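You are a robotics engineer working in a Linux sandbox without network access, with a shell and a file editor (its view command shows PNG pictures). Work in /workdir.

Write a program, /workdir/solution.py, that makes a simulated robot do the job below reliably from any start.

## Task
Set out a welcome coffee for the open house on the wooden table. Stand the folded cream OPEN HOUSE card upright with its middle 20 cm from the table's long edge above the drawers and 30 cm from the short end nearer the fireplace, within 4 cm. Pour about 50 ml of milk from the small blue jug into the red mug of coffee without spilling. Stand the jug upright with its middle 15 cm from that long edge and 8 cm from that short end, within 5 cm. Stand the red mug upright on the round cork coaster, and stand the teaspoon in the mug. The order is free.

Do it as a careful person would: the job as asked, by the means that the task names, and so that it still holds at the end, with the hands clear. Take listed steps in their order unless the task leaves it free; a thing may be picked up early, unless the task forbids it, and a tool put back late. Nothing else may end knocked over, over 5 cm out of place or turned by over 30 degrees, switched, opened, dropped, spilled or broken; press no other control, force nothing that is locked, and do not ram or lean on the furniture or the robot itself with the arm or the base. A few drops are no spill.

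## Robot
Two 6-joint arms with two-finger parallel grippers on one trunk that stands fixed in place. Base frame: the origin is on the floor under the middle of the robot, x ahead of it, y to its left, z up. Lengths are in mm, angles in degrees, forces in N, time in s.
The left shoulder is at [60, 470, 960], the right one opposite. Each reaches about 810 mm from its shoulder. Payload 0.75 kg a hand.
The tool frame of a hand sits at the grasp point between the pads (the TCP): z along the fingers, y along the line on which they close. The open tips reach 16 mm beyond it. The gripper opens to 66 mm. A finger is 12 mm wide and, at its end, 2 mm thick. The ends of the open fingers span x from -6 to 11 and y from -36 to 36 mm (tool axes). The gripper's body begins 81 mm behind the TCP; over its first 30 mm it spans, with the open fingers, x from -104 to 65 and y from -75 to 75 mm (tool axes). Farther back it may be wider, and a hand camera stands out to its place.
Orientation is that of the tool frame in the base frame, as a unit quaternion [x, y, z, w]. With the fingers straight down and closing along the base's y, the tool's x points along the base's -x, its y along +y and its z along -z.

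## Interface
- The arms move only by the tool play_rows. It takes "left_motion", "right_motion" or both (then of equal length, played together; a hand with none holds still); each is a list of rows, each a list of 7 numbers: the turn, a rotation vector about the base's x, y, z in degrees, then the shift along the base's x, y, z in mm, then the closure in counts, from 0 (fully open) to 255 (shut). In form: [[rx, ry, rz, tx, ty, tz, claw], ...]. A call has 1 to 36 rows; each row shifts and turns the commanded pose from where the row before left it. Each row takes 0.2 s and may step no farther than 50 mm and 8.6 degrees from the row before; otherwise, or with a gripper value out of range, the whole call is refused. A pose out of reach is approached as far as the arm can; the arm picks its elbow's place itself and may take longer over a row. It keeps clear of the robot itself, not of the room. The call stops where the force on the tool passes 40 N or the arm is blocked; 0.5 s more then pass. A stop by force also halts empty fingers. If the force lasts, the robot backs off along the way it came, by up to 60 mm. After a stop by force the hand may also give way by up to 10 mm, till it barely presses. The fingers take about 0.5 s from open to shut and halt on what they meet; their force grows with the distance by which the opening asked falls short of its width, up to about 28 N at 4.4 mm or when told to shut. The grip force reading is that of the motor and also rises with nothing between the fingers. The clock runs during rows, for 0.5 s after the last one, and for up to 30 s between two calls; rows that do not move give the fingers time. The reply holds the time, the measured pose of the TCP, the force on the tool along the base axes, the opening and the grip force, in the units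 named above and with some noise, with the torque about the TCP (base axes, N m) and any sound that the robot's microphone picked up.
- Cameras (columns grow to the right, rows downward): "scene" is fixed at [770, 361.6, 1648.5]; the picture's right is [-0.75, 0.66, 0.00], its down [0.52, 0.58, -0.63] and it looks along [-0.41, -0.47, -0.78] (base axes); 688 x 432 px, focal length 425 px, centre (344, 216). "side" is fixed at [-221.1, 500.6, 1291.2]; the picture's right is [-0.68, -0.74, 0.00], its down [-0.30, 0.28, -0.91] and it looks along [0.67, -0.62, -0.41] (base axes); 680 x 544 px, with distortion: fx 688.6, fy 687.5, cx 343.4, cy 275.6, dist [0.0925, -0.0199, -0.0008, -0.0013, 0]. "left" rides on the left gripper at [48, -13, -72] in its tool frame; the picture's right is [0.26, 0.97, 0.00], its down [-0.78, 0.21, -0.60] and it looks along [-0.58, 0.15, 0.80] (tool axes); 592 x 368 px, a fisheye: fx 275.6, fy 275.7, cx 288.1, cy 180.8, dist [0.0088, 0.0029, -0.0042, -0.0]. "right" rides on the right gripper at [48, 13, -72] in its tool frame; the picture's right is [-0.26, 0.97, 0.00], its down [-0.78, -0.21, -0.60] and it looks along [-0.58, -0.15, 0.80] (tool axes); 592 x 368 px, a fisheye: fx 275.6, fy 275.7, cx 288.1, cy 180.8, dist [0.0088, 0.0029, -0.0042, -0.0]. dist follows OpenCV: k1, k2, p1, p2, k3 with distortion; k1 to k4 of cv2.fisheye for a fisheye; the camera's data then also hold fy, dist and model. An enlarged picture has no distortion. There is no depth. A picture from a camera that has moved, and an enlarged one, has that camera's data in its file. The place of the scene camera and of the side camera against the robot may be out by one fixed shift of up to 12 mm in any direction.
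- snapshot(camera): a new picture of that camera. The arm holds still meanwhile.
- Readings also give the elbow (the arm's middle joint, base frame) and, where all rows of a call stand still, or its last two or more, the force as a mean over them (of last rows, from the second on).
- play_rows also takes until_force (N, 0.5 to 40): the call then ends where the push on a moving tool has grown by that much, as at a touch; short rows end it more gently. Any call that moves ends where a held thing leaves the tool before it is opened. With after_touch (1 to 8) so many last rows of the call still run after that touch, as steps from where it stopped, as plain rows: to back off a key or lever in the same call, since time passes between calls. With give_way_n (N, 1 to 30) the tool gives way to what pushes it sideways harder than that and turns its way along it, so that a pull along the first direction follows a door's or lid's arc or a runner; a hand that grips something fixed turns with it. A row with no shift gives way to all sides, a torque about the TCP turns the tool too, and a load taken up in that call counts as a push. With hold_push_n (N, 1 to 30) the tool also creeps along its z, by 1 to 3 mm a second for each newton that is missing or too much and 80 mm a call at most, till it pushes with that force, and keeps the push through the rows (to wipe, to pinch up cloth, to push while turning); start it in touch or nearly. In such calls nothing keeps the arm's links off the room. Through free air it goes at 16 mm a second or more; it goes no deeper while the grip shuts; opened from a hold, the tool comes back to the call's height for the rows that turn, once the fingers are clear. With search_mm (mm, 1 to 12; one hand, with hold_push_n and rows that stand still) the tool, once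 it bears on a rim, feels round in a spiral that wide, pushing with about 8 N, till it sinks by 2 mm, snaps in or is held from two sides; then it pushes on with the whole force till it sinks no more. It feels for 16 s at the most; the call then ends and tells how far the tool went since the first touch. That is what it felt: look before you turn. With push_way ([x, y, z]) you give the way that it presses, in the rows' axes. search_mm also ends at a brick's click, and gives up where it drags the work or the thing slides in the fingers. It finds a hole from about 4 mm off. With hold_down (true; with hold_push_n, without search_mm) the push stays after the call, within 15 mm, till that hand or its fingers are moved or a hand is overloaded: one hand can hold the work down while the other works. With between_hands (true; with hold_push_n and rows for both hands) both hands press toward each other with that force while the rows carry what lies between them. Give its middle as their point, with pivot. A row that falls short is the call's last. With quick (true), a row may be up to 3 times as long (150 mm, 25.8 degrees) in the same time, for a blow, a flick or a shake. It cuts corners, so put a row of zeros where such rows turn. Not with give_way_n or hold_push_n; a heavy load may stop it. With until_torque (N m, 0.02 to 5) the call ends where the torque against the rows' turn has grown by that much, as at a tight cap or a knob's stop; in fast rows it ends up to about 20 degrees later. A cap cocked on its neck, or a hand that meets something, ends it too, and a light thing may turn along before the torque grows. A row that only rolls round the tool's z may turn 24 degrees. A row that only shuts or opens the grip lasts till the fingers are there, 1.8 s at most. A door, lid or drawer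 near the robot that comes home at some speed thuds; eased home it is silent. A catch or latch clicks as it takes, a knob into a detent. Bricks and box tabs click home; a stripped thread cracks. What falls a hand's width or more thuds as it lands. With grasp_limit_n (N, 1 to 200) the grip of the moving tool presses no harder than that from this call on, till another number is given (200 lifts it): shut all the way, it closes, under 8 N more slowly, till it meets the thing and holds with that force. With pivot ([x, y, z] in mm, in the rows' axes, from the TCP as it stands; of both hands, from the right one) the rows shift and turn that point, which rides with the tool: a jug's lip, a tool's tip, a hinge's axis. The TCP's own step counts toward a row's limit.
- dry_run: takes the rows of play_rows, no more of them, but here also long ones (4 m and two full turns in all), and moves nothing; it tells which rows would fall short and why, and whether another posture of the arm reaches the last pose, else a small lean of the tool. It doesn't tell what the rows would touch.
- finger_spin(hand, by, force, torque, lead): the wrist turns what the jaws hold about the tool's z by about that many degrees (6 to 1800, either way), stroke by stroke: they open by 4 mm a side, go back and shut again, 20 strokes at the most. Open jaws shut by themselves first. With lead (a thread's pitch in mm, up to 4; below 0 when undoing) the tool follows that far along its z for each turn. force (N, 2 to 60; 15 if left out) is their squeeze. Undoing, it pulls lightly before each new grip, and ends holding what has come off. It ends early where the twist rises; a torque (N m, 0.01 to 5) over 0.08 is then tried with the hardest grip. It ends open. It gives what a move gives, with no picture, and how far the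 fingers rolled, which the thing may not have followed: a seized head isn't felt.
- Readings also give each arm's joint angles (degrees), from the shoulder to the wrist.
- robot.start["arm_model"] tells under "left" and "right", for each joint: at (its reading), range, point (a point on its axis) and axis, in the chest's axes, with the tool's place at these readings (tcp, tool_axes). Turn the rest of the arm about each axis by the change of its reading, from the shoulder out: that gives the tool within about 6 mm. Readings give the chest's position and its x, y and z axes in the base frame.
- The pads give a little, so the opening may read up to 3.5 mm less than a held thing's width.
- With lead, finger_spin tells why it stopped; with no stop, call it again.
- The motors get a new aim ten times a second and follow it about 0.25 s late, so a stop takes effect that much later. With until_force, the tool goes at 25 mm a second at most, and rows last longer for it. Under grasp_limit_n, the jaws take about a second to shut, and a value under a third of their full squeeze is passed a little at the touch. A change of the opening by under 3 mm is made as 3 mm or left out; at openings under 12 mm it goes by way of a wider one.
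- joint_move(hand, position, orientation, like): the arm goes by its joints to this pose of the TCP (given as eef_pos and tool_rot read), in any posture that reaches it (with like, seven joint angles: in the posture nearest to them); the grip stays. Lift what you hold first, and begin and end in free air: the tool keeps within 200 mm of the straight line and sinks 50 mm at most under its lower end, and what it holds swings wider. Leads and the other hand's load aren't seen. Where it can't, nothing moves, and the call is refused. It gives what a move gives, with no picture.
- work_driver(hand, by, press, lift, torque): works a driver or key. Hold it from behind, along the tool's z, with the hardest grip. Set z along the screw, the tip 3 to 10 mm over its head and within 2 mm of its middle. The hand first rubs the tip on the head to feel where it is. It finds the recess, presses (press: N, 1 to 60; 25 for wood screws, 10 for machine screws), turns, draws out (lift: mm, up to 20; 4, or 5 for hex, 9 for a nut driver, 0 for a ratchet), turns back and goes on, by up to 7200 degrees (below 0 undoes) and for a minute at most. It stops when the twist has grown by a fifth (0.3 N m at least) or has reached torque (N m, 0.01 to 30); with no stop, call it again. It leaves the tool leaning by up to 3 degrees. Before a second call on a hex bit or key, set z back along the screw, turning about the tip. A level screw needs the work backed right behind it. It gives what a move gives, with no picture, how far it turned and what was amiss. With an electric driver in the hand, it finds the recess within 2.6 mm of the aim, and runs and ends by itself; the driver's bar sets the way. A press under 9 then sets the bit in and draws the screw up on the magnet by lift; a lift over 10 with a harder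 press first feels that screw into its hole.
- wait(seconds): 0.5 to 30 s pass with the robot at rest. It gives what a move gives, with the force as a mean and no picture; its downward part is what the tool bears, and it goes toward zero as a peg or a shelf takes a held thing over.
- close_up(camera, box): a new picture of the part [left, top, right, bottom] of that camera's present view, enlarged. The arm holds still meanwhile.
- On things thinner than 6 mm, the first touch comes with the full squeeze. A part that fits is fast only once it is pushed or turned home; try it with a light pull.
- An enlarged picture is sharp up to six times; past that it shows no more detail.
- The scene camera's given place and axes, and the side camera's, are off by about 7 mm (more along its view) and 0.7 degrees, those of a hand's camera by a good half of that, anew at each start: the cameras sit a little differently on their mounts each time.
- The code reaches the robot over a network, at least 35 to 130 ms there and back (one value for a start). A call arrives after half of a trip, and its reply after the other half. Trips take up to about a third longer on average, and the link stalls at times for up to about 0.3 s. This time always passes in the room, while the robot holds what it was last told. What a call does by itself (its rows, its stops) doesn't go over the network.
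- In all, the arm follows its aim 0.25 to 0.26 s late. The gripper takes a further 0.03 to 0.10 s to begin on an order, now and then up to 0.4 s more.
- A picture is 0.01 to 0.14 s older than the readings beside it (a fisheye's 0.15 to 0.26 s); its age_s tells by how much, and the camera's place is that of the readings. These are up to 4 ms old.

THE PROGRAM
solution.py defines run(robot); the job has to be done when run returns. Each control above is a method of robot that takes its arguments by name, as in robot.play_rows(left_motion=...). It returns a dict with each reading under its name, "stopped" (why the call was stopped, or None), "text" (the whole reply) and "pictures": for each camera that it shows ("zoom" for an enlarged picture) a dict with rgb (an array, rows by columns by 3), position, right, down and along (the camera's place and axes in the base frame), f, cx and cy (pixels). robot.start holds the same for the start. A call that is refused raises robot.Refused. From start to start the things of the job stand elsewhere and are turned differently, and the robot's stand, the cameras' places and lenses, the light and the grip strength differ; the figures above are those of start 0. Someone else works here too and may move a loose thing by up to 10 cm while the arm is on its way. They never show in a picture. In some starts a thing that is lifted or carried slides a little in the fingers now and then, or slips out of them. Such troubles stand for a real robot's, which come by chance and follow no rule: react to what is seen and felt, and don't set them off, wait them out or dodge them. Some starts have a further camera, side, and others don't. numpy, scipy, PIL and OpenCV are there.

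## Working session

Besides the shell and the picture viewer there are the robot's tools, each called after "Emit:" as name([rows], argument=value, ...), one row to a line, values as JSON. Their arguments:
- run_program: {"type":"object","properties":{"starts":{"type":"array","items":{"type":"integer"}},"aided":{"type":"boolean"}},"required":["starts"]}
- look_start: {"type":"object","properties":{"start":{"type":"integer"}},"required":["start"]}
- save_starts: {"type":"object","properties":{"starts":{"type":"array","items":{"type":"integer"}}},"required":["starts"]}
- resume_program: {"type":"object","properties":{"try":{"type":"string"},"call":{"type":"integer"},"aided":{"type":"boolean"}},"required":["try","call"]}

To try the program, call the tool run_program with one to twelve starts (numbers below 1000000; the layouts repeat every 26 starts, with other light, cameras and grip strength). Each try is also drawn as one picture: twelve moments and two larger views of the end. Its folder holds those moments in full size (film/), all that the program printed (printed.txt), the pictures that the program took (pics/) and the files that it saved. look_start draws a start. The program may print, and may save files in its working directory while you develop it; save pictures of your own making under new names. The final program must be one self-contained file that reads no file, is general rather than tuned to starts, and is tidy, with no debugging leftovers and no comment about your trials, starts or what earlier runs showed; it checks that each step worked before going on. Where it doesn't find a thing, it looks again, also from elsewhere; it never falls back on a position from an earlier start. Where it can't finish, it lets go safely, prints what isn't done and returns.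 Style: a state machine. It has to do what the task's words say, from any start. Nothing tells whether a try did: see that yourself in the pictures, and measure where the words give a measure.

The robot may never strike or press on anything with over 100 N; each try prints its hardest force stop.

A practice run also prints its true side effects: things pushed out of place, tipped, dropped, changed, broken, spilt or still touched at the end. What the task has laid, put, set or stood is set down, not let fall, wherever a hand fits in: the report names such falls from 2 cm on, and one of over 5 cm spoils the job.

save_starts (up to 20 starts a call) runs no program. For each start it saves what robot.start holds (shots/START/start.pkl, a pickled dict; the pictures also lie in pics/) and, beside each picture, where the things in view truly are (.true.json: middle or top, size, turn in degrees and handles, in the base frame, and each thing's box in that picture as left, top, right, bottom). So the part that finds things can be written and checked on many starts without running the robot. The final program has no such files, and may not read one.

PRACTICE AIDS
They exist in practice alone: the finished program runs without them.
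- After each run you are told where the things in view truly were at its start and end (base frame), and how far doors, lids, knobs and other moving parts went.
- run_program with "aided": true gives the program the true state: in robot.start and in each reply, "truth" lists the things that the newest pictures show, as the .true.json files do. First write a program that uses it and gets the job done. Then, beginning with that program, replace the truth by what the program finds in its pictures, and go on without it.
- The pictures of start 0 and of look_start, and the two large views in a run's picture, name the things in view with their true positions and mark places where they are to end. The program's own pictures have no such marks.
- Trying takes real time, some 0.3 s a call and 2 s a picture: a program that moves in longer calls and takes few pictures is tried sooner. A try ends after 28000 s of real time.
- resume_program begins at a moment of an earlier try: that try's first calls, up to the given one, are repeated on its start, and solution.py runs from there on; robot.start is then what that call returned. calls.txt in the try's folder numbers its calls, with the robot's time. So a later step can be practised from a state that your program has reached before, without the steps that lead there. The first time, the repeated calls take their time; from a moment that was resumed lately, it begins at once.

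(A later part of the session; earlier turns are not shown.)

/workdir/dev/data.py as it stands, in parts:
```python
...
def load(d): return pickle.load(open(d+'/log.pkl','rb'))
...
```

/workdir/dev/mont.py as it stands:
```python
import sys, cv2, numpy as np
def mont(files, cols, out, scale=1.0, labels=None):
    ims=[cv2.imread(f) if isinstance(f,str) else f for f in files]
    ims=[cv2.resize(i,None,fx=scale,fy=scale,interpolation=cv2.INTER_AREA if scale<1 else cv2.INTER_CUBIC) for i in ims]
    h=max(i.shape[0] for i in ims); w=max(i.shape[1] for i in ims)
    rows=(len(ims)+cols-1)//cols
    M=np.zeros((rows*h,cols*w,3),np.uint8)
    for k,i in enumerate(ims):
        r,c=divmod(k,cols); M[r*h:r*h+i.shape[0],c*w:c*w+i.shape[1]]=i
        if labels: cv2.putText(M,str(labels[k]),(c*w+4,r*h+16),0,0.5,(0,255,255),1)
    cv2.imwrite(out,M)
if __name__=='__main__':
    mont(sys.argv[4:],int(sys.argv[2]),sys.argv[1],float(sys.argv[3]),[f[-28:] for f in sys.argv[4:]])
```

View /workdir/runs/018_start1/film.png

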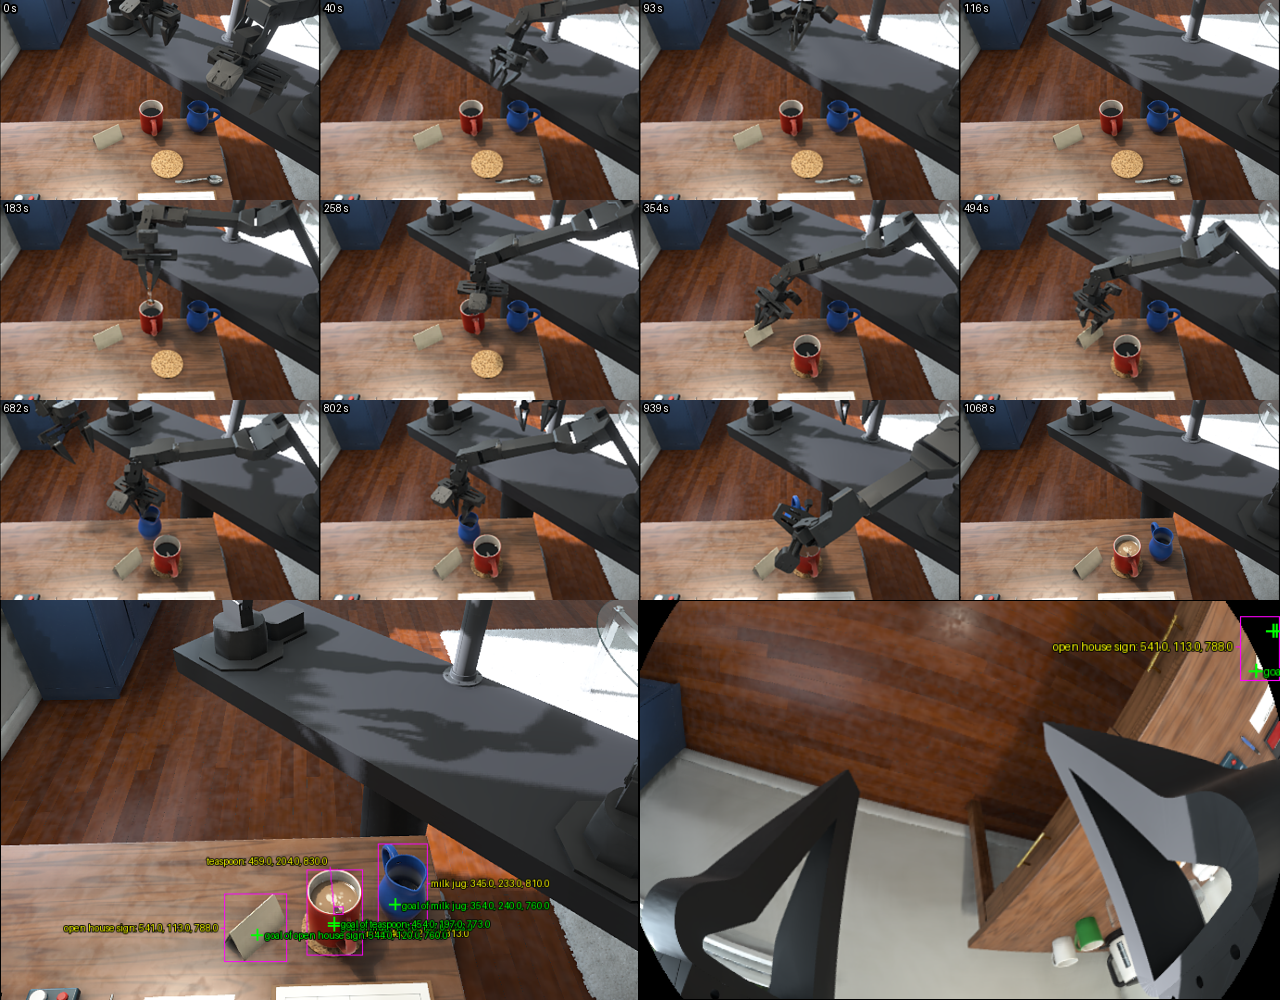

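```bash
cd /workdir && wc runs/018_start1/log.txt && head -150 runs/018_start1/log.txt | cut -c1-230
```

```text
  372  5269 31107 runs/018_start1/log.txt
[  0     0] == survey  cpu 0
[  4     8]   fit car+:1.0/1.0,1.0/1.0 coa+:1.8/2.0 jug+:1.4/1.6,0.9/1.3 mug+:1.4/2.0,2.0/2.0,1.8/2.0 spo+:1.9/2.0
[  4     8]   obs   car(-1 0 0) coa(-1 0 0) jug(-0 1 -0) mug(1 1 1) spo(1 -0 0) hand  
[ 11    30]   mount left False [0. 0. 0. 0. 0. 0.] [0.3 1.  0.4 0.8 0.4 0.9]
[ 13    33]   mount left False [0. 0. 0. 0. 0. 0.] [0.3 1.  0.4 0.8 0.4 0.9 0.4 0.6]
[ 18    36]   fit car+:1.4/2.0,1.7/2.0 coa+:2.9/3.0 jug+:2.3/2.6,1.4/2.3 mug+:1.7/2.5,2.4/2.4,2.3/3.0 spo+:2.7/3.0
[ 18    36]   obs l  car(6 -2 0) coa(6 -2 0) jug(6 -2 -0) mug(7 -2 1) spo(7 -3 0) hand [-0.   0.1 -0.  -0.3 -0.   0.2]  
[ 23    40]   fit car+:1.1/1.1,1.1/1.1 coa+:2.7/2.9 jug+:2.3/2.6,1.8/2.3 mug+:2.1/3.0,3.0/3.0,2.4/3.0 spo+:2.0/2.2
[ 23    40]   obs l  car(3 -1 0) coa(3 -1 0) jug(3 -1 -0) mug(4 -0 1) spo(4 -1 0) hand [ 0.1  0.1 -0.2  0.1 -0.1  0.6]  
[ 29    53]   fit car+:1.0/1.0,1.7/1.7 coa+:2.8/3.0 jug+:1.2/1.2,0.2/0.3 mug+:1.9/2.5,2.2/2.3,2.6/2.8 spo+:2.7/2.9
[ 29    53]   obs l  car(3 0 0) coa(3 0 0) jug(3 1 0) mug(4 1 1) spo(4 -0 0) hand [ 0.  -0.1  0.1  0.  -0.5 -1. ]  
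[ 34    62]   fit car+:1.0/1.0,1.0/1.0 coa+:2.5/2.6 jug+:2.1/2.3,1.0/1.3 mug+:1.8/2.5,2.5/2.5,2.3/3.0 spo+:2.5/2.8
[ 34    62]   obs l  car(3 -0 0) coa(3 -0 0) jug(3 0 -0) mug(4 0 1) spo(4 -1 0) hand [ 0.1  0.  -0.1 -0.   0.6  0.2]  
[ 42    83]   mount right True [ 0.  -0.   0.2  1.5 -1.6  4.1] [1.  0.7 0.9 1.  0.8 1. ]
[ 47    89]   fit car+:2.0/2.0,1.0/1.0 coa+:2.4/2.6 jug+:1.9/2.1,0.9/1.3 mug+:2.1/3.0,2.9/2.9,2.6/3.0 spo+:2.5/3.0
[ 47    89]   obs r  car(4 1 0) coa(4 1 -0) jug(4 1 -0) mug(6 1 1) spo(5 0 0) hand [ 0.1 -0.   0.   0.1  0.2  0. ]  
[ 52    94]   fit car+:1.0/1.0,1.0/1.0 coa+:2.9/3.0 jug+:1.9/2.3,1.8/2.3 mug+:2.1/3.0,3.0/3.0,2.7/3.0 spo+:2.6/3.0
[ 52    94]   obs r  car(4 1 0) coa(4 1 -0) jug(5 1 -0) mug(6 2 1) spo(5 1 0) hand [ 0.1 -0.2  0.2  0.4 -1.1  0.1]  
[ 57    98]   fit car+:1.0/1.0,1.0/1.0 coa+:2.9/3.0 jug+:1.8/2.1,1.7/1.9 mug+:1.8/2.6,2.6/2.6,2.4/3.0 spo+:2.6/3.0
[ 57    98]   obs r  car(3 0 0) coa(3 0 0) jug(4 1 -0) mug(5 1 1) spo(5 -0 0) hand [-0.2 -0.2  0.2  0.9 -1.  -0.7]  
[ 63   110]   fit car+:1.7/2.0,1.8/2.0 coa+:2.6/2.8 jug+:2.3/2.6,1.6/2.3 mug+:2.0/3.0,2.9/3.0,2.2/3.0 spo+:2.6/3.0
[ 63   110]   obs r  car(4 1 0) coa(4 1 0) jug(4 1 -0) mug(5 1 1) spo(5 0 0) hand [-0.1  0.2 -0.1 -0.9 -0.4  1.2]  
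[ 64   115] == inspect  cpu 10
[ 66   115]   fit car+:1.0/1.0,1.0/1.0 coa+:1.8/2.0 jug+:1.4/1.6,1.0/1.3 mug+:1.4/2.0,2.0/2.0,1.8/2.0 spo+:1.6/2.0
[ 66   115]   obs   car(4 1 0) coa(4 1 0) jug(4 1 -0) mug(5 1 1) spo(5 0 0) hand  
[ 66   115] == choose  cpu 11
[ 66   115] == find_table  cpu 11
[ 68   115]   corner 1.29 at [195.7 190.1] yaw 44.9 coaster at [190.9 178.1] 10 pictures 20 s
[ 68   115] == choose  cpu 31
[ 68   115]   errand spoon left aim hand lean 20 at [101.9   0.   15.6] leeway 21 move 70 0 s
[ 68   115] == approach spoon cpu 31
[ 69   136]   fingers (23,) -> 22.9
[ 74   140]   fit car+:1.0/1.0,1.0/1.2 coa+:1.4/1.6 jug+:0.8/0.8,0.4/0.4 mug+:0.8/1.4,1.2/1.2,0.9/1.3 spo+:2.1/2.4
[ 74   140]   obs l  car(4 1 0) coa(4 0 0) jug(4 1 -0) mug(5 1 0) spo(5 0 0) hand [ 0.2 -0.1  0.1  0.6  0.5 -0.6]  
[ 85   151]   fit car+:1.0/1.0,1.0/1.2 coa+:1.2/1.4 jug+:0.6/0.6,0.2/0.3 mug+:0.8/1.3,1.5/1.6,0.9/1.0 spo+:1.8/1.9
[ 85   151]   obs l  car(4 1 0) coa(4 0 0) jug(4 1 -5) mug(5 1 0) spo(5 0 -0) hand [ 0.1 -0.   0.2  0.5 -0.4 -0.2]  
[ 97   163]   fit car+:1.0/1.0,1.0/1.0 coa+:1.1/1.5 jug+:0.6/0.6,0.2/0.3 mug+:1.0/1.5,1.9/1.9,0.9/1.0 spo+:1.5/1.6
[ 97   163]   obs l  car(4 1 0) coa(4 1 0) jug(4 1 -5) mug(5 1 0) spo(5 0 -0) hand [ 0.  -0.   0.2  0.1 -0.2 -0.3]  
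[ 97   163] == grasp spoon cpu 32
[ 99   167]   fingers (0, 200) -> 8.1
[ 99   167] == lift spoon cpu 32
[107   173]   fit car+:1.0/1.0,1.0/1.2 coa+:1.2/1.6 jug+:0.6/0.6,0.2/0.3 mug+:0.9/1.4,1.7/1.8,0.9/1.0 spo+:1.2/1.2
[107   173]   obs l  car(4 1 0) coa(4 1 0) jug(4 1 -4) mug(5 1 1) hand [ 0.2 -0.2  0.1  0.5 -0.5  0.3]  HELD spoon slid [-1.2 -0.1 -0.5 -0.1  0.8  0.4] lean 1.3 low 17.3 w 8.1 
[107   173] == carry spoon cpu 32
[113   184]   fit car+:1.0/1.0,1.0/1.0 coa+:2.2/2.4 jug+:1.3/1.6,1.0/1.3 mug+:1.3/2.0,1.9/2.0,1.6/2.0 spo+:1.5/1.8
[113   184]   obs l  car(4 1 0) coa(4 1 0) jug(4 1 -0) mug(5 1 1) hand [ 0.1 -0.1  0.1 -0.1  0.7  0.6]  HELD spoon slid [ 5.5 -2.3  0.7 -2.9 -1.8  3.3] lean 67.5 low 116.6 w 8.1 
[113   184] == lower spoon cpu 33
[130   206]   fit car+:1.1/1.2,1.4/1.4 coa+:1.9/2.0 jug+:1.4/1.6,0.8/1.0 mug+:1.5/2.1,2.0/2.2,1.7/2.1 spo?:0.1/0.1
[130   206]   obs l  car(4 1 0) coa(4 1 0) jug(4 1 -0) mug(5 1 0) hand [ 0.2 -0.3  0.  -0.2 -0.   0.7]  HELD spoon slid [ 0.5  0.4  0.5  0.8 -0.6  0.7] lean 63.8 low -2.1 w 8.1 
[130   206] == release spoon cpu 34
[131   208]   fingers (23, 200) -> 22.9
[131   208] == withdraw spoon cpu 34
[136   212]   fit car+:1.4/1.4,1.0/1.0 coa+:2.4/2.8 jug+:2.2/2.3,1.4/1.5 mug+:1.5/2.4,2.5/2.7,1.7/2.6
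[136   212]   dipped turn -10 slope 31 [67.8 76.9 70.5] True
[136   212]   obs l  car(4 1 0) coa(4 1 0) jug(4 1 -0) mug(5 1 -0) hand [-0.1 -0.2  0.1  0.   0.3  1.8]  
[136   212] == inspect spoon cpu 35
[139   217]   fit car+:1.0/1.0,1.0/1.0 coa+:1.8/2.0 jug+:1.4/1.6,1.0/1.3 mug+:1.4/2.0,1.9/2.0,1.7/2.0
[139   217]   dipped turn -38 slope 31 [79.7 78.1] True
[139   217]   obs   car(4 1 0) coa(4 1 0) jug(4 1 -0) mug(5 1 -0) hand  
[139   217] == choose  cpu 35
[139   217]   errand mug left aim hand lean 0 at [15.7 33.7 90. ] leeway 37 move 4 5 s
[139   217] == approach mug cpu 41
[140   225]   fingers (26,) -> 26.3
[145   230]   fit car+:1.6/2.0,1.8/2.0 coa+:2.4/2.5 jug+:2.3/2.5,1.4/2.1 mug+:1.9/2.5,2.3/2.4,1.8/2.0
[145   230]   dipped turn -38 slope 31 [ 3.3 80.7 81.3] True
[145   230]   obs l  car(4 1 0) coa(4 1 0) jug(4 1 -0) mug(5 1 -0) hand [ 0.1 -0.  -0.1  0.4  0.1  0.3]  
[155   241]   fit car+:1.5/2.0,1.3/1.7 coa+:2.4/2.5 jug+:2.0/2.3,1.6/1.9 mug+:1.8/2.3,2.0/2.1,1.9/2.2
[155   241]   dipped turn -38 slope 31 [ 0.  80.4 78.4] True
[155   241]   obs l  car(4 1 0) coa(4 1 0) jug(4 1 -0) mug(5 1 -0) hand [ 0.2 -0.1 -0.1 -0.3 -0.1  0. ]  
[161   246]   fit car+:1.3/1.8,1.0/1.6 coa+:2.2/2.4 jug+:1.8/2.0,0.8/1.0 mug+:1.6/2.1,1.6/1.7,1.7/2.4
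[161   246]   dipped turn -48 slope 28 [ 0.  62.1 73.1] True
[161   246]   obs l  car(4 1 0) coa(4 1 0) jug(4 1 -0) mug(5 1 -0) hand [ 0.  -0.1  0.  -0.1 -0.2  0.1]  
[166   253] == grasp mug cpu 43
[167   254]   fingers (0, 200) -> 4.4
[167   254] == lift mug cpu 43
[174   260]   fit car+:1.4/1.7,1.5/1.6 coa+:1.8/2.0 jug+:2.0/2.2,1.5/1.7 mug+:1.7/2.1,1.5/1.7,1.9/2.0
[174   260]   dipped turn -44 slope 31 [ 6.9 59.5 77.7] True
[174   260]   obs l  car(4 1 0) coa(4 1 0) jug(4 1 -1) hand [-0.1 -0.3  0.   0.2 -0.7  0.5]  HELD mug slid [-1.3  1.1 -3.1 -0.5  3.   0.3] lean 1.9 low 19.2 w 4.4 
[174   260] == carry mug cpu 44
[182   268]   fit car+:1.0/1.0,1.6/1.6 coa+:1.3/1.5 jug+:1.9/2.0,1.1/1.3 mug+:1.7/2.1,1.7/1.8,1.6/2.0
[182   268]   dipped turn -44 slope 28 [ 3.9 57.2 75.6] True
[182   268]   obs l  car(4 1 0) coa(4 1 0) jug(4 1 -0) hand [ 0.2 -0.2 -0.1  0.3  0.3 -0.1]  HELD mug slid [-0.4 -0.1  0.7 -0.1  0.4  0.5] lean 1.2 low 22.4 w 4.4 
[189   275]   fit car+:1.0/1.0,1.0/1.0 coa+:1.5/1.6 jug+:1.0/1.0,0.8/0.9 mug+:1.4/2.0,1.6/1.7,1.5/2.0
[189   275]   dipped turn -28 slope 31 [ 0.  78.9 54.5] True
[189   275]   obs l  car(4 1 0) coa(4 1 0) jug(5 1 -1) hand [ 0.2 -0.4  0.   0.6 -0.1 -0.6]  HELD mug slid [ 0.2  0.1 -0.1  0.1 -0.3  0.1] lean 0.3 low 25.9 w 4.4 
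[189   275] == lower mug cpu 46
[198   284]   fit car+:1.0/1.0,1.0/1.0 coa+:1.3/1.4 jug+:1.0/1.1,0.9/1.0 mug+:1.4/2.0,1.6/1.8,1.6/2.0
[198   284]   dipped turn -28 slope 31 [ 0.  78.5 53. ] True
[198   284]   obs l  car(4 1 0) coa(3 1 0) jug(4 1 -1) hand [ 0.1 -0.3  0.   0.8 -0.1 -0.2]  HELD mug slid [ 0.2 -0.3 -0.2 -0.5 -0.1 -0.3] lean 0.4 low 5.9 w 4.4 
[198   284] == release mug cpu 47
[199   287]   fingers (26, 200) -> 26.3
[199   287] == withdraw mug cpu 47
[204   291]   fit car+:1.0/1.0,1.0/1.0 coa+:1.4/1.6 jug+:1.1/1.1,0.3/0.4 mug+:1.9/2.5,2.4/2.5,1.9/2.5
[204   291]   dipped turn -10 slope 34 [13.  77.8 72. ] True
[204   291]   obs l  car(4 1 0) coa(4 1 0) jug(5 1 -0) mug(4 1 -1) hand [ 0.1 -0.1 -0.   0.6  0.4 -0.8]  
[204   291] == inspect mug cpu 48
[207   296]   fit car+:1.0/1.0,1.0/1.0 coa+:1.2/1.4 jug+:1.8/2.0,1.0/1.3 mug+:1.5/2.0,1.9/2.0,1.6/2.0
[207   296]   dipped turn -10 slope 34 [77.8 70.8] True
[207   296]   obs   car(4 1 0) coa(4 1 0) jug(4 1 -0) mug(4 1 -0) hand  
[207   296] == choose  cpu 48
[207   296]   errand card left aside_aim hand lean 40 at [12.7  0.  44.2] leeway 15 move 210 3 s
[207   296] == approach card cpu 53
[208   303]   fingers (40,) -> 40.3
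[214   315]   fit car+:1.4/2.0,1.9/1.9 coa+:1.2/1.7 jug+:1.0/1.2,0.9/1.0 mug+:1.5/2.1,1.9/2.0,1.6/2.0
[214   315]   dipped turn -10 slope 34 [ 0.  76.8 72.4] True
[214   315]   obs l  car(4 1 0) coa(4 1 0) jug(4 1 -1) mug(4 1 -0) hand [0.3 0.  0.1 0.8 0.3 0.1]  
[226   328]   fit car+:1.3/1.9,1.4/1.6 coa+:0.9/1.0 jug+:0.8/1.0,0.9/1.0 mug+:1.4/2.1,1.8/1.9,1.5/2.0
[226   328]   dipped turn -10 slope 34 [ 0.  76.6 71.9] True
[226   328]   obs l  car(4 1 0) coa(4 1 0) jug(5 1 -0) mug(4 1 -0) hand [-0.1  0.1  0.   0.8 -0.5  0. ]  
[236   338]   fit car+:1.2/1.7,1.2/1.5 coa+:0.8/0.9 jug+:0.8/1.0,0.9/1.0 mug+:1.2/1.7,1.8/1.8,1.6/2.0
[236   338]   dipped turn -10 slope 34 [ 0.  76.5 70.4] True
[236   338]   obs l  car(4 1 0) coa(4 1 0) jug(5 1 -0) mug(4 1 -0) hand [-0.1  0.1 -0.1  0.8 -0.7 -0.2]  
[236   338] == grasp card cpu 55
[237   342]   fingers (0, 7) -> 16.6
[237   342] == lift card cpu 55
[245   348]   fit car+:1.2/1.5,1.1/1.4 coa+:0.8/1.0 jug+:0.8/1.0,0.8/1.0 mug+:1.4/2.0,1.7/1.8,1.6/2.0
[245   348]   dipped turn -10 slope 34 [ 0.  76.6 71.7] True
[245   348]   obs l  coa(4 1 0) jug(5 1 -0) mug(4 1 -0) hand [-0.1  0.2 -0.1  0.2 -0.8 -0. ]  HELD card slid [-0.   0.1 -0.2  1.   0.2 -0.2] lean 0.7 low 19.6 w 16.6 
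[245   348] == carry card cpu 56
[253   357]   fit car+:1.2/1.5,1.1/1.4 coa+:1.4/1.7 jug+:0.9/1.1,0.9/1.0 mug+:1.7/2.3,1.9/2.0,1.5/2.0
[253   357]   dipped turn -10 slope 34 [ 0.  77.7 70.6] True
[253   357]   obs l  coa(4 1 0) jug(5 1 -0) mug(4 1 -0) hand [-0.2  0.  -0.  -0.1 -0.6  0.2]  HELD card slid [ 0.   0.1 -0.1 -0.   0.1  0.2] lean 0.4 low 18.6 w 16.6 
[260   363]   fit car+:1.2/1.5,1.2/1.3 coa+:1.4/1.7 jug+:1.0/1.2,0.9/1.0 mug+:1.8/2.4,1.9/2.0,1.6/2.0
[260   363]   dipped turn -10 slope 34 [ 0.  77.9 70.6] True
[260   363]   obs l  coa(4 1 0) jug(4 1 -1) mug(4 1 -0) hand [ 0.   0.1 -0.2 -0.4 -1.1  0.6]  HELD card slid [ 0.  -0.1  0.1 -0.  -0.  -0. ] lean 0.2 low 20.5 w 16.6 
[260   363] == lower card cpu 58
[276   381]   fit car+:1.2/1.5,1.1/1.3 coa+:1.5/1.7 jug+:0.9/1.1,0.9/1.0 mug+:1.8/2.3,1.9/2.0,1.5/2.0
[276   381]   dipped turn -10 slope 34 [ 0.  77.8 69.7] True
[276   381]   obs l  coa(4 1 0) jug(4 1 -1) mug(4 1 -0) hand [ 0.   0.1 -0.1  0.5 -0.9  0.4]  HELD card slid [ 0.2  0.1 -0.   0.  -0.1  0.3] lean 0.2 low 0.1 w 16.6 
[276   381] == release card cpu 60
[277   383]   fingers (40, 7) -> 40.7
[277   383] == withdraw card cpu 60
[282   387]   fit car+:1.4/2.0,1.7/2.0 coa+:1.5/1.7 jug+:1.0/1.3,0.9/1.0 mug+:2.0/2.5,1.9/2.0,1.5/2.0
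[282   387]   dipped turn -10 slope 34 [ 0.  78.6 70.2] True
[282   387]   obs l  car(4 1 0) coa(4 1 0) jug(4 1 -1) mug(4 1 -0) hand [ 0.2  0.  -0.1  0.2 -0.2  0.1]  
[282   387] == inspect card cpu 61
[286   399]   fit car+:1.0/1.0,1.0/1.0 coa+:1.2/1.4 jug+:1.8/2.0,1.0/1.3 mug+:1.6/2.0,1.9/2.0,1.5/2.0
[286   399]   dipped turn -12 slope 34 [80.8 68.7] True
[286   399]   obs   car(4 1 0) coa(4 1 0) jug(4 1 -1) mug(4 1 -0) hand  
[286   399] == choose  cpu 61
[286   399]   errand card left aim hand lean 15 at [ 7.2  0.  48.6] leeway 18 move 12 0 s
[286   399] == approach card cpu 61
[287   401]   fingers (40,) -> 40.7
[293   412]   fit car+:1.3/2.0,1.9/1.9 coa+:1.4/1.6 jug+:1.3/1.5,0.9/1.0 mug+:2.0/2.5,2.0/2.1,1.5/2.0
[293   412]   dipped turn -10 slope 34 [ 0.  77.8 69.9] True
[293   412]   obs l  car(4 1 0) coa(4 1 0) jug(4 1 -1) mug(4 1 -0) hand [ 0.2  0.1  0.  -0.4  0.5  0.2]  
[305   425]   fit car+:1.2/1.8,1.4/1.6 coa+:1.4/1.5 jug+:1.1/1.3,0.9/1.0 mug+:1.8/2.2,1.7/1.8,1.5/2.0
[305   425]   dipped turn -10 slope 34 [ 0.  77.9 71. ] True
[305   425]   obs l  car(4 1 0) coa(4 1 0) jug(4 1 -1) mug(4 1 -0) hand [-0.1 -0.  -0.1 -0.1 -0.3 -0.3]  
[316   436]   fit car+:1.1/1.7,1.2/1.4 coa+:0.9/1.2 jug+:1.0/1.2,0.9/1.0 mug+:1.6/2.1,1.6/1.7,1.5/2.0
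```

```bash
cd /workdir && ls -l --time-style=full-iso runs/018_start1 | awk '{print $7,$9}' | sed -n '2,12p;$p'; ls -l --time-style=full-iso solution.py; awk '{print $4}' runs/018_start1/calls.txt | sort | uniq -c; tail -n +150 runs/018_start1/log.txt | grep -v dipped | sed 's/car(4 1 0)//;s/coa(4 1 0)//;s/ hand \[[^]]*\]//' | cut -c1-200
```

```text
11:23:18.645024996 calls.pkl
00:00:00.000000000 calls.txt
11:24:23.389022088 film
00:00:00.000000000 film.png
11:23:18.645024996 log.txt
11:23:18.182967009 pics
11:23:18.509321943 printed.txt
10:54:46.409611690 solution.py
10:55:00.637507888 v004.jpg
10:55:36.835105205 v018.jpg
10:55:45.430406969 v023.jpg
11:23:18.509321943 v862.jpg
-rw-r--r-- 1 agent agent 108860 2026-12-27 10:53:44.114842013 +0000 solution.py
    204 close_up
    486 play_rows
    108 snapshot
     64 wait
[316   436]   fit car+:1.1/1.7,1.2/1.4 coa+:0.9/1.2 jug+:1.0/1.2,0.9/1.0 mug+:1.6/2.1,1.6/1.7,1.5/2.0
[316   436]   obs l    jug(4 1 -1) mug(4 1 -0)  
[316   436] == grasp card cpu 64
[317   440]   fingers (0, 7) -> 16.6
[317   440] == lift card cpu 64
[318   442] REPLY play_rows stopped in row 6 (left hand): the held thing left the tool; the commanded pose is now the measured one [] 
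[318   442] TROUBLE the left arm was stopped: stopped in row 6 (left hand): the held thing left the tool; the commanded pose is now the measured one
[318   442] == recover card cpu 64
[318   442] == release card cpu 64
[319   443]   fingers (40, 7) -> 40.0
[319   443] == withdraw card cpu 64
[324   447]   fit car+:1.3/2.0,1.7/1.8 coa+:1.5/1.6 jug+:1.5/1.7,0.9/1.0 mug+:2.1/2.6,2.1/2.3,1.6/2.0
[324   447]   obs l  car(4 0 0)  jug(5 1 -0) mug(4 1 -0)  
[324   447] == inspect card cpu 65
[328   458]   fit car+:1.0/1.0,1.0/1.0 coa+:1.2/1.4 jug+:1.8/2.0,1.0/1.3 mug+:1.6/2.0,1.9/2.0,1.5/2.0
[328   458]   obs   car(4 0 0)  jug(5 1 -0) mug(4 1 -0) hand  
[328   458] == choose  cpu 66
[328   458]   errand card left aim hand lean 15 at [ 7.2  0.  48.6] leeway 18 move 12 0 s
[328   458] == approach card cpu 66
[329   461]   fingers (40,) -> 40.0
[335   472]   fit car+:1.3/2.0,1.8/1.9 coa+:1.5/1.6 jug+:1.3/1.6,0.9/1.0 mug+:2.0/2.5,2.0/2.1,1.5/2.0
[335   472]   obs l  car(4 0 0)  jug(5 1 -0) mug(4 1 -0)  
[342   478]   fit car+:1.2/1.9,1.3/1.6 coa+:1.2/1.4 jug+:1.1/1.3,0.9/1.0 mug+:1.8/2.3,1.8/1.8,1.5/2.0
[342   478]   obs l  car(4 0 0)  jug(4 1 -1) mug(4 1 -0)  
[354   491]   fit car+:1.1/1.7,1.2/1.4 coa+:1.2/1.5 jug+:0.9/1.1,0.9/1.0 mug+:1.6/2.1,1.7/1.8,1.5/2.0
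[354   491]   obs l  car(4 0 0)  jug(4 1 -1) mug(4 1 -0)  
[357   496] == grasp card cpu 68
[358   498]   fingers (0, 7) -> 16.3
[358   498] == lift card cpu 68
[365   504]   fit car+:1.0/1.6,1.0/1.3 coa+:1.3/1.7 jug+:1.1/1.5,0.9/1.0 mug+:1.8/2.3,1.7/1.8,1.6/2.0
[365   504]   obs l   jug(4 1 -1) mug(4 1 -0)  HELD card slid [ 0.2  0.2  0.4  0.9  0.4 -0.4] lean 0.3 low 21.6 w 16.3 
[365   504] == carry card cpu 69
[373   512]   fit car+:1.1/1.6,1.1/1.3 coa+:1.0/1.1 jug+:1.6/1.8,0.9/1.1 mug+:1.2/1.7,1.2/1.4,1.7/2.1
[373   512]   obs l   jug(5 1 -0) mug(4 1 -0)  HELD card slid [ 0.3  0.1  0.1 -0.1 -0.   0. ] lean 0.4 low 21.3 w 16.3 
[374   516] REPLY play_rows stopped in row 8 (left hand): the held thing left the tool; the commanded pose is now the measured one [] 
[374   516] TROUBLE the left arm was stopped: stopped in row 8 (left hand): the held thing left the tool; the commanded pose is now the measured one
[374   516] == recover card cpu 71
[374   516] == release card cpu 71
[375   518]   fingers (40, 7) -> 40.0
[375   518] == withdraw card cpu 71
[380   521]   fit car+:1.7/2.0,1.7/2.0 coa+:1.3/1.4 jug+:2.0/2.2,0.9/1.3 mug+:1.3/1.6,1.3/1.4,1.4/1.9
[380   521]   obs l  car(4 1 -0)  jug(5 1 -0) mug(4 1 -1)  
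[380   521] == inspect card cpu 71
[384   533]   fit car+:1.0/1.0,1.0/1.0 coa+:1.2/1.3 jug+:1.8/2.0,1.0/1.3 mug+:1.4/1.9,1.9/2.0,1.5/2.0
[384   533]   obs     jug(5 1 -0) mug(4 1 -0) hand  
[384   533] == choose  cpu 72
[384   533]   errand jug left aim hand lean 0 at [19.6 20.6 90. ] leeway 42 move 24 2 s
[384   533] == post_lookout jug cpu 74
[389   542]   fit car+:2.0/2.0,1.0/1.0 coa+:1.7/1.8 jug+:2.8/3.0,1.8/2.1 mug+:2.1/2.9,2.6/3.0,1.5/2.7
[389   542]   obs r    jug(5 1 -0) mug(4 1 -0)  
[392   542]   level 60.96 in 35.0..80.0 62.0:0.48 60.8:0.93 81.5:0.12 tilt 0.0
[392   542] == approach jug cpu 75
[393   545]   fingers (26,) -> 25.9
[398   552]   fit car+:1.0/1.0,1.7/1.7 coa+:1.7/1.8 jug+:2.6/2.8,1.5/2.0 mug+:2.0/2.6,2.4/2.5,1.7/2.2
[398   552]   obs l    jug(5 1 -0) mug(4 1 -0)  
[410   565]   fit car+:1.0/1.0,1.6/1.6 coa+:1.6/1.7 jug+:2.4/2.7,1.1/1.5 mug+:1.9/2.4,2.0/2.1,1.5/2.0
[410   565]   obs l    jug(5 1 -0) mug(4 1 -0)  
[418   572]   fit car+:1.0/1.0,1.4/1.4 coa+:1.5/1.6 jug+:2.2/2.4,1.0/1.4 mug+:1.8/2.3,1.9/2.0,1.6/2.0
[418   572]   obs l    jug(5 1 -0) mug(4 1 -0)  
[418   572] == grasp jug cpu 78
[419   575]   fingers (0, 200) -> 4.4
[419   575] == lift jug cpu 78
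[428   581]   fit car+:2.0/2.0,1.5/1.6 coa+:2.0/2.1 jug+:2.8/3.0,1.0/1.5 mug+:2.5/3.4,2.6/3.0,1.5/2.7
[428   581]   obs lr    mug(4 1 -0) [-0.  -0.1 -0.2  0.8  0.4  1.5]  HELD jug slid [ 0.8  0.   0.2 -0.2 -0.5  0.5] lean 1.0 low 20.3 w 4.4 
[428   581] == carry jug cpu 79
[442   600]   fit car+:2.0/2.0,1.0/1.0 coa+:1.7/1.8 jug+:2.7/2.9,2.1/2.4 mug+:2.3/3.3,2.8/3.5,2.0/3.8
[442   600]   obs lr    mug(4 1 -0) [-0.2 -0.1 -0.1  0.2 -0.3  1.4]  HELD jug slid [ 0.1 -0.4  0.1 -0.4 -0.3 -0.3] lean 0.8 low 23.6 w 4.4 
[456   618]   fit car+:2.0/2.0,1.0/1.0 coa+:1.1/1.2 jug+:2.4/2.7,2.0/2.4 mug+:1.6/2.2,2.0/2.4,1.6/2.1
[456   618]   obs lr  car(4 1 -0)  mug(4 1 -0) [-0.1 -0.1  0.   0.8  1.2  1.7]  HELD jug slid [-0.2 -0.1 -0.3  0.1 -0.   0.1] lean 0.2 low 37.8 w 4.4 
[456   618] == pour jug cpu 82
[472   642]   fit car+:2.0/2.0,0.7/0.8 coa+:1.5/1.6 jug+:1.8/2.2,2.0/2.4 mug+:1.5/2.1,1.1/1.9,1.5/2.9
[472   642]   obs lr  car(4 1 -0)  mug(4 2 -0) [-0.  -0.1 -0.2  0.9  0.6  0.6]  HELD jug slid [-0.9 -0.2  0.  -0.4  1.  -0.4] lean 39.1 low 64.7 w 4.4 
[475   642]   level 60.72 in 59.8..110.6 81.5:0.06 60.8:0.74 81.5:0.11 tilt 40.0
[475   642] == pour jug cpu 83
[490   659]   fit car+:2.0/2.0,0.6/0.7 coa+:1.2/1.3 jug+:1.9/2.2,2.1/2.4 mug+:1.2/1.8,1.0/1.7,1.6/3.1
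[490   659]   obs lr    mug(4 2 -0) [ 0.1 -0.1 -0.2  0.4  0.4  0.6]  HELD jug slid [-0.5 -0.1  0.  -0.1  0.3 -0.2] lean 42.5 low 54.8 w 4.4 
[493   659]   level None in 59.5..68.2 61.2:0.07 30.0:0.00 81.8:0.12 tilt 45.0
[493   659] TROUBLE the level in the mug is not to be seen
[493   659] == recover jug cpu 85
[493   659] == straighten jug cpu 85
[507   678]   fit car+:2.0/2.0,1.0/1.0 coa+:1.1/1.2 jug+:2.3/2.7,2.1/2.4 mug+:1.5/2.3,2.1/2.6,1.5/2.6
[507   678]   obs lr    mug(4 2 -0) [-0.  -0.1 -0.1  0.3  0.7  1.4]  HELD jug slid [ 1.3  0.  -0.3  0.2 -1.4  0.8] lean 1.4 low 35.5 w 4.4 
[510   678]   level 61.09 in 59.5..67.2 61.2:0.12 61.0:0.84 81.5:0.13 tilt 0.0
[510   678] == carry jug cpu 86
[524   692]   fit car+:2.0/2.0,1.0/1.0 coa+:1.5/1.6 jug+:2.4/2.8,2.1/2.4 mug+:1.7/2.5,2.2/2.7,1.6/2.6
[524   692]   obs lr    mug(4 2 -0) [-0.  -0.1 -0.2  0.2  0.9  1.2]  HELD jug slid [ 0.3  0.  -0.2  0.  -0.3  0.2] lean 1.3 low 41.5 w 4.4 
[538   706]   fit car+:2.0/2.0,1.0/1.0 coa+:1.5/1.6 jug+:2.5/2.8,2.1/2.4 mug+:1.8/2.6,2.4/2.9,1.6/2.6
[538   706]   obs lr    mug(4 2 -0) [ 0.1 -0.2 -0.2  0.7  1.2  1.2]  HELD jug slid [ 0.2  0.  -0.   0.  -0.3  0. ] lean 0.4 low 33.8 w 4.4 
[538   706] == lower jug cpu 88
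[561   733]   fit car+:2.0/2.0,1.0/1.0 coa+:1.4/1.6 jug+:2.4/2.8,2.1/2.4 mug+:1.9/2.6,2.1/2.7,1.5/2.0
[561   733]   obs lr    mug(4 2 -0) [ 0.1 -0.  -0.2  0.8  0.4  1.1]  HELD jug slid [ 0.1 -0.1  0.1 -0.1 -0.2 -0. ] lean 0.4 low 10.2 w 4.4 
[568   738]   fit car+:2.0/2.0,1.0/1.0 coa+:1.3/1.5 jug+:2.4/2.7,2.1/2.4 mug+:2.0/2.6,2.1/2.7,1.5/2.0
[568   738]   obs lr    mug(4 2 -0) [ 0.1 -0.2 -0.2  0.2  0.6  0.9]  HELD jug slid [ 0.1 -0.  -0.1 -0.  -0.1  0. ] lean 0.2 low 7.9 w 4.4 
[575   744]   fit car+:2.0/2.0,1.0/1.0 coa+:1.4/1.6 jug+:2.4/2.7,2.1/2.4 mug+:2.0/2.6,2.1/2.7,1.6/2.0
[575   744]   obs lr  car(4 2 0)  mug(4 2 -0) [-0.  -0.1 -0.2  0.4  0.5  0.9]  HELD jug slid [-0.1 -0.   0.1 -0.  -0.  -0.1] lean 0.2 low 6.8 w 4.4 
[575   744] == release jug cpu 91
[576   747]   fingers (26, 200) -> 26.3
[576   747] == withdraw jug cpu 91
[581   750]   fit car+:2.0/2.0,1.4/1.7 coa+:1.3/1.5 jug+:2.6/2.8,1.8/2.3 mug+:1.8/2.4,2.3/2.5,1.5/2.0
[581   750]   obs l  car(4 1 -0)  jug(4 1 0) mug(4 2 -0)  
[581   750] == inspect jug cpu 92
[585   761]   fit car+:1.0/1.0,1.0/1.0 coa+:1.1/1.3 jug+:1.7/1.9,1.5/2.0 mug+:1.4/1.9,1.9/2.0,1.5/2.0
[585   761]   obs     jug(4 1 0) mug(4 2 -0) hand  
[585   761] == choose  cpu 92
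[585   761]   errand jug left aim hand lean 10 at [20.3 19.9 90.3] leeway 27 move 24 10 s
[585   761] == post_lookout jug cpu 102
[590   778]   fit car+:1.2/1.5,1.5/1.9 coa+:1.5/1.8 jug+:2.5/2.9,2.5/3.0 mug+:2.1/2.9,2.5/3.0,2.4/3.0
[590   778]   obs r    jug(4 1 0) mug(4 2 -0)  
[593   778]   level 60.95 in 59.9..62.6 61.5:0.59 60.5:0.93 81.5:0.12 tilt 0.0
[593   778] == approach jug cpu 104
[594   781]   fingers (26,) -> 26.3
[599   786]   fit car+:1.9/1.9,1.0/1.0 coa+:1.3/1.6 jug+:2.4/2.8,1.6/2.2 mug+:1.7/2.4,2.2/2.5,1.5/2.0
[599   786]   obs l  car(4 1 -0)  jug(4 1 -0) mug(4 2 -0)  
[611   799]   fit car+:1.7/1.8,1.0/1.0 coa+:1.3/1.5 jug+:2.3/2.5,1.0/1.2 mug+:1.7/2.2,2.2/2.3,1.5/2.0
[611   799]   obs l    jug(4 1 -0) mug(4 2 -0)  
[623   812]   fit car+:1.5/1.8,1.0/1.0 coa+:1.3/1.6 jug+:2.2/2.4,1.0/1.2 mug+:1.7/2.1,1.9/2.2,1.5/2.0
[623   812]   obs l    jug(4 1 -0) mug(4 2 -0)  
[631   822] == grasp jug cpu 106
[632   824]   fingers (0, 200) -> 4.4
[632   824] == lift jug cpu 106
[646   836]   fit car+:1.1/1.2,1.6/1.9 coa+:1.8/2.0 jug+:2.9/3.1,2.0/2.1 mug+:2.3/3.3,2.8/3.5,2.4/3.0
[646   836]   obs lr    mug(4 2 -0) [ 0.2  0.1 -0.1  0.4  0.4 -0.8]  HELD jug slid [ 6.  -1.2  6.1 -4.9 -9.2  2.8] lean 5.0 low 26.9 w 4.1 
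[646   836] == carry jug cpu 107
[660   850]   fit car+:1.1/1.1,1.0/1.1 coa+:1.6/1.9 jug+:2.9/3.1,2.0/2.1 mug+:2.1/3.1,2.6/3.3,2.4/3.0
[660   850]   obs lr    mug(4 2 -0) [-0.1 -0.   0.1  0.1  0.4 -1.4]  HELD jug slid [ 0.5  0.1 -0.1  0.1 -0.5  0. ] lean 3.3 low 39.8 w 4.1 
[674   863]   fit car+:1.2/1.3,1.0/1.1 coa+:1.4/1.5 jug+:2.7/3.0,2.0/2.1 mug+:2.0/3.0,2.3/3.2,2.2/3.0
[674   863]   obs lr    mug(4 2 -0) [ 0.   0.2 -0.1 -0.  -0.  -1.4]  HELD jug slid [-0.3 -0.1  0.5  0.   0.2  0.1] lean 0.2 low 36.3 w 4.1 
[674   863] == pour jug cpu 109
[690   887]   fit car+:1.0/1.0,0.9/1.0 coa+:1.6/1.8 jug+:2.3/2.7,1.8/1.9 mug+:1.8/2.6,2.0/2.6,2.2/3.0
[690   887]   obs lr    mug(4 2 -0) [ 0.1  0.1 -0.   0.3  0.2 -0.9]  HELD jug slid [-0.3 -0.3  0.2 -1.   1.  -0.1] lean 40.9 low 68.1 w 4.1 
[693   887]   level 61.27 in 59.7..62.4 61.2:0.47 61.2:0.79 81.5:0.13 tilt 41.0
[693   887] == pour jug cpu 111
[708   905]   fit car+:1.0/1.0,0.7/0.7 coa+:1.4/1.6 jug+:2.1/2.4,1.8/1.9 mug+:1.6/2.2,1.3/2.0,2.3/3.0
[708   905]   obs lr    mug(4 2 -0) [-0.1  0.1 -0.   0.3  0.2 -1.1]  HELD jug slid [-0.2 -0.1  0.2 -0.1  0.2 -0. ] lean 49.9 low 68.2 w 4.1 
[711   905]   level 61.08 in 60.1..68.8 61.5:0.48 60.5:0.49 81.5:0.13 tilt 50.0
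[711   905] == pour jug cpu 112
[726   922]   fit car+:1.0/1.0,0.6/0.6 coa+:1.4/1.5 jug+:2.1/2.4,2.0/2.3 mug+:1.5/2.1,1.1/1.8,2.3/3.0
[726   922]   obs lr    mug(4 2 -0) [-0.  -0.1 -0.1  0.3  0.1 -1.2]  HELD jug slid [-0.2 -0.1  0.3 -0.1  0.2 -0.1] lean 54.8 low 74.6 w 4.1 
[729   922]   level 61.54 in 59.9..68.6 61.5:0.46 30.0:0.00 81.5:0.13 tilt 55.0
[729   922] == pour jug cpu 113
[744   939]   fit car+:1.1/1.1,0.7/0.7 coa+:1.4/1.5 jug+:2.1/2.3,2.2/2.7 mug+:1.3/2.0,0.9/1.7,2.5/3.0
[744   939]   obs lr    mug(4 2 -0) [ 0.1 -0.  -0.1  0.2 -0.2 -0.3]  HELD jug slid [ 0.1 -0.1 -0.5 -0.2 -0.   0.1] lean 59.7 low 82.6 w 4.1 
[747   939]   level 63.57 in 60.3..69.0 63.5:0.68 30.0:0.00 81.5:0.13 tilt 60.0
[747   939] == pour jug cpu 115
[762   957]   fit car+:1.0/1.1,0.7/0.7 coa+:1.2/1.3 jug+:2.1/2.5,2.3/2.9 mug+:1.2/2.0,1.0/1.7,2.4/3.0
[762   957]   obs lr   coa(4 2 0) mug(4 2 -0) [ 0.  -0.   0.1  0.  -0.4 -0.9]  HELD jug slid [-0.2 -0.1 -0.4 -0.2  0.1  0. ] lean 64.7 low 88.2 w 4.1 
[765   957]   level 70.07 in 62.4..71.1 70.0:0.54 30.0:0.00 70.2:0.15 tilt 65.0
[765   957] == pour jug cpu 116
[780   973]   fit car+:1.1/1.1,0.7/0.8 coa+:1.2/1.3 jug+:2.1/2.5,2.3/2.9 mug+:1.2/1.9,1.0/1.7,2.1/2.5
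[780   973]   obs lr    mug(4 2 -0) [-0.1  0.1  0.2  0.8 -0.5 -0.7]  HELD jug slid [ 0.  -0.1 -0.2 -0.2 -0.1  0. ] lean 68.3 low 92.0 w 4.1 
[783   973]   level 73.78 in 68.9..75.5 73.8:0.58 30.0:0.00 73.8:0.48 tilt 68.3
[783   973] == straighten jug cpu 117
[798   996]   fit car+:1.2/1.2,1.0/1.0 coa+:1.2/1.3 jug+:2.7/3.0,2.1/2.5 mug+:1.8/2.8,2.4/3.2,2.3/3.0
[798   996]   obs lr    mug(4 2 -0) [ 0.1  0.1 -0.1  0.2  0.3 -0.9]  HELD jug slid [ 1.6 -6.5  8.3 -8.8 -1.5  5.5] lean 5.9 low 29.5 w 3.0 
[801   996]   level 73.52 in 72.6..80.3 73.8:0.73 73.0:0.63 74.0:0.49 tilt 0.0
[801   996] == carry jug cpu 118
[815  1012]   fit car+:1.3/1.4,0.9/1.0 coa+:1.4/1.5 jug+:2.9/3.2,2.0/2.2 mug+:1.5/2.2,2.2/2.4,2.2/2.8
[815  1012]   obs lr    mug(4 2 -0) [-0.2 -0.1 -0.  -0.6 -0.2 -1.2]  HELD jug slid [ 0.6 -0.1 -0.  -0.2 -0.4  0.4] lean 2.8 low 30.6 w 3.0 
[829  1026]   fit car+:1.7/2.0,2.4/2.8 coa+:1.7/1.9 jug+:2.6/2.9,2.0/2.2 mug+:2.4/3.2,2.6/3.0,1.6/2.0
[829  1026]   obs lr    mug(4 2 -0) [-0.1 -0.1  0.3 -0.9  0.3 -0.9]  HELD jug slid [-0.4 -0.3  0.5 -0.3  0.2 -0.3] lean 1.5 low 23.6 w 3.0 
[829  1026] == lower jug cpu 121
[852  1051]   fit car+:1.7/2.0,2.2/2.8 coa+:1.7/1.9 jug+:2.4/2.7,2.1/2.2 mug+:2.3/2.9,2.1/2.6,1.6/2.0
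[852  1051]   obs lr    mug(4 2 -0) [ 0.   0.   0.2 -0.6  0.2  0.1]  HELD jug slid [-0.2 -0.   0.  -0.   0.2  0.1] lean 1.5 low 0.2 w 3.0 
[852  1051] == release jug cpu 122
[853  1054]   fingers (26, 200) -> 26.3
[853  1054] == withdraw jug cpu 122
[858  1058]   fit car+:1.3/1.7,1.5/1.6 coa+:1.5/1.6 jug+:2.3/2.7,1.7/2.0 mug+:1.9/2.4,2.2/2.3,1.5/2.0
[858  1058]   obs l    jug(4 1 0) mug(4 2 -0)  
[858  1058] == inspect jug cpu 123
[862  1068]   fit car+:1.0/1.0,1.0/1.0 coa+:1.2/1.3 jug+:1.5/1.8,1.7/2.0 mug+:1.5/1.9,2.0/2.0,1.6/2.0
[862  1068]   obs     jug(4 1 0) mug(4 2 -0) hand  
[862  1068] == choose  cpu 123
[862  1068] == check  cpu 123
[862  1068] == choose  cpu 123
[862  1068] == finish  cpu 123
[862  1068] == report  cpu 123
[862  1068] END poured 49.7 card[194.2 300.2] coaster[191.9 179.4] jug[157.6  72.3] mug[191.9 179.5] spoon[181.5 180.8]
```

```bash
cd /workdir && for d in runs/015_* runs/014_*; do echo $d $(ls -l --time-style=full-iso $d | awk '$7!~/^00:00:00/{print substr($7,1,8)}' | sort | sed -n '2p;$p') $(wc -l < $d/calls.txt); done; ls -l --time-style=full-iso runs/018_start1/v*.jpg | awk '{split($7,a,":"); t=a[1]*3600+a[2]*60+a[3]; n=$9; sub(/.*\/v/,"",n); sub(/.jpg/,"",n); printf "%s:%.0f ", n, t-p; p=t}'; echo
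cd dev; cat > q1.py <<'EOF'
import pickle,sys,numpy as np
c=pickle.load(open('/workdir/runs/018_start1/calls.pkl','rb'))
for k in (317,318,319,373,374,375,553,554,559,560,561,562,563,569,570):
    n,a,r=c[k]; print(k,n,len(a.get('left_motion',[])),r.get('left_eef_pos'),r.get('left_ft_force'),r.get('left_width'),r.get('left_finger_force'))
print(c[374][2]['text']); print(c[374][2].keys())
EOF
python q1.py
```

```text
runs/015_start12 09:27:47 09:39:48 377
runs/015_start2 09:27:48 09:40:13 378
runs/015_start5 09:27:45 09:39:12 367
runs/014_start12 09:06:13 09:20:35 434
runs/014_start2 09:06:13 09:25:19 418
runs/014_start5 09:06:14 09:19:46 419
004:39301 018:36 023:9 029:16 034:12 047:25 052:5 057:5 063:13 066:8 074:35 085:9 097:10 107:10 113:12 130:28 136:7 139:5 145:17 155:9 161:6 174:17 182:13 189:11 198:16 204:13 207:7 214:30 226:16 236:11 245:11 253:12 260:9 276:22 282:9 286:12 293:13 305:11 316:10 324:10 328:9 335:13 342:6 354:11 365:14 373:11 380:10 384:10 389:11 392lev:3 398:10 410:14 418:13 428:15 442:28 456:29 472:30 475lev:4 490:32 493lev:5 507:26 510lev:3 524:18 538:20 561:36 568:9 575:10 581:9 585:12 590:30 593lev:3 599:9 611:19 623:19 646:58 660:32 674:35 690:55 693lev:5 708:63 711lev:6 726:64 729lev:5 744:62 747lev:6 762:48 765lev:5 780:37 783lev:4 798:35 801lev:4 815:29 829:33 852:57 858:14 862:16 
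317 play_rows 3 [463.7, 42.4, 812.0] [-1.4, 2.0, 0.7] 16.6 6.7
318 play_rows 7 [465.0, 40.6, 833.4] [-2.8, 2.0, 1.5] 0.0 1.3
319 play_rows 3 [465.1, 40.4, 833.5] [-6.3, 8.6, -0.7] 40.0 0.1
373 close_up 0 None None None None
374 play_rows 8 [538.9, 119.4, 832.7] [-6.1, 5.9, -1.3] 0.0 1.6
375 play_rows 3 [539.0, 119.4, 832.9] [-7.7, 7.2, -0.2] 40.0 0.0
553 play_rows 3 [430.3, 63.9, 875.3] [5.6, -5.4, -7.2] 4.4 30.9
554 play_rows 3 [430.4, 63.8, 875.9] [4.3, -4.5, -6.0] 4.4 31.0
559 snapshot 0 None None None None
560 close_up 0 None None None None
561 close_up 0 None None None None
562 play_rows 8 [429.3, 63.3, 862.3] [4.7, -5.5, 1.5] 4.4 31.2
563 play_rows 2 [429.3, 63.4, 862.1] [-0.6, 1.7, -2.4] 4.4 31.4
569 play_rows 8 [428.4, 62.7, 861.0] [17.9, -20.1, -3.1] 4.4 31.5
570 play_rows 2 [428.0, 63.0, 860.7] [-7.5, 8.9, -7.4] 4.4 30.9
t: 515.8
left_eef_pos: [538.9, 119.4, 832.7]
left_tool_rot: [0.992, -0.006, 0.125, 0.003]
left_ft_force: [-6.1, 5.9, -1.3]
left_ft_torque: [-0.31, -0.2, -0.03]
left_width: 0.0
left_finger_force: 1.6
left_joint angles: [39.2, 49.1, 0.0, 57.4, -9.9, 62.3, -137.9]
left_elbow: [266.0, 302.0, 1111.1]
right_eef_pos: [348.7, -525.1, 1126.0]
right_tool_rot: [0.052, 0.999, 0.011, -0.001]
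right_ft_force: [0.2, 0.3, -0.7]
right_ft_torque: [-0.01, -0.01, -0.01]
right_width: 65.9
right_finger_force: 0.0
right_joint angles: [-11.6, -11.0, 0.0, 89.5, 1.2, 101.8, -5.4]
right_elbow: [60.9, -469.8, 1265.8]
left joints allow a turn about the tool's z of: [30.0, -310.0]
chest position: [-0.1, -0.1, 960.0]
chest axes: [[1.0, 0.0, 0.0], [0.0, 1.0, 0.0], [0.0, 0.0, 1.0]]
stopped in row 8 (left hand): the held thing left the tool; the commanded pose is now the measured one
dict_keys(['stopped', 'text', 't', 'left_eef_pos', 'left_tool_rot', 'left_ft_force', 'left_ft_torque', 'left_width', 'left_finger_force', 'left_joint angles', 'left_elbow', 'right_eef_pos', 'right_tool_rot', 'right_ft_force', 'right_ft_torque', 'right_width', 'right_finger_force', 'right_joint angles', 'right_elbow', "left joints allow a turn about the tool's z of", 'chest position', 'chest axes', 'stopped in row 8 (left hand)', 'truth', 'pictures'])
```

```bash
cd /workdir && python dev/mont.py m1.png 1 0.75 runs/018_start1/v575.jpg runs/018_start1/v493lev.jpg runs/018_start1/v490.jpg
```

```text
(no output)
```

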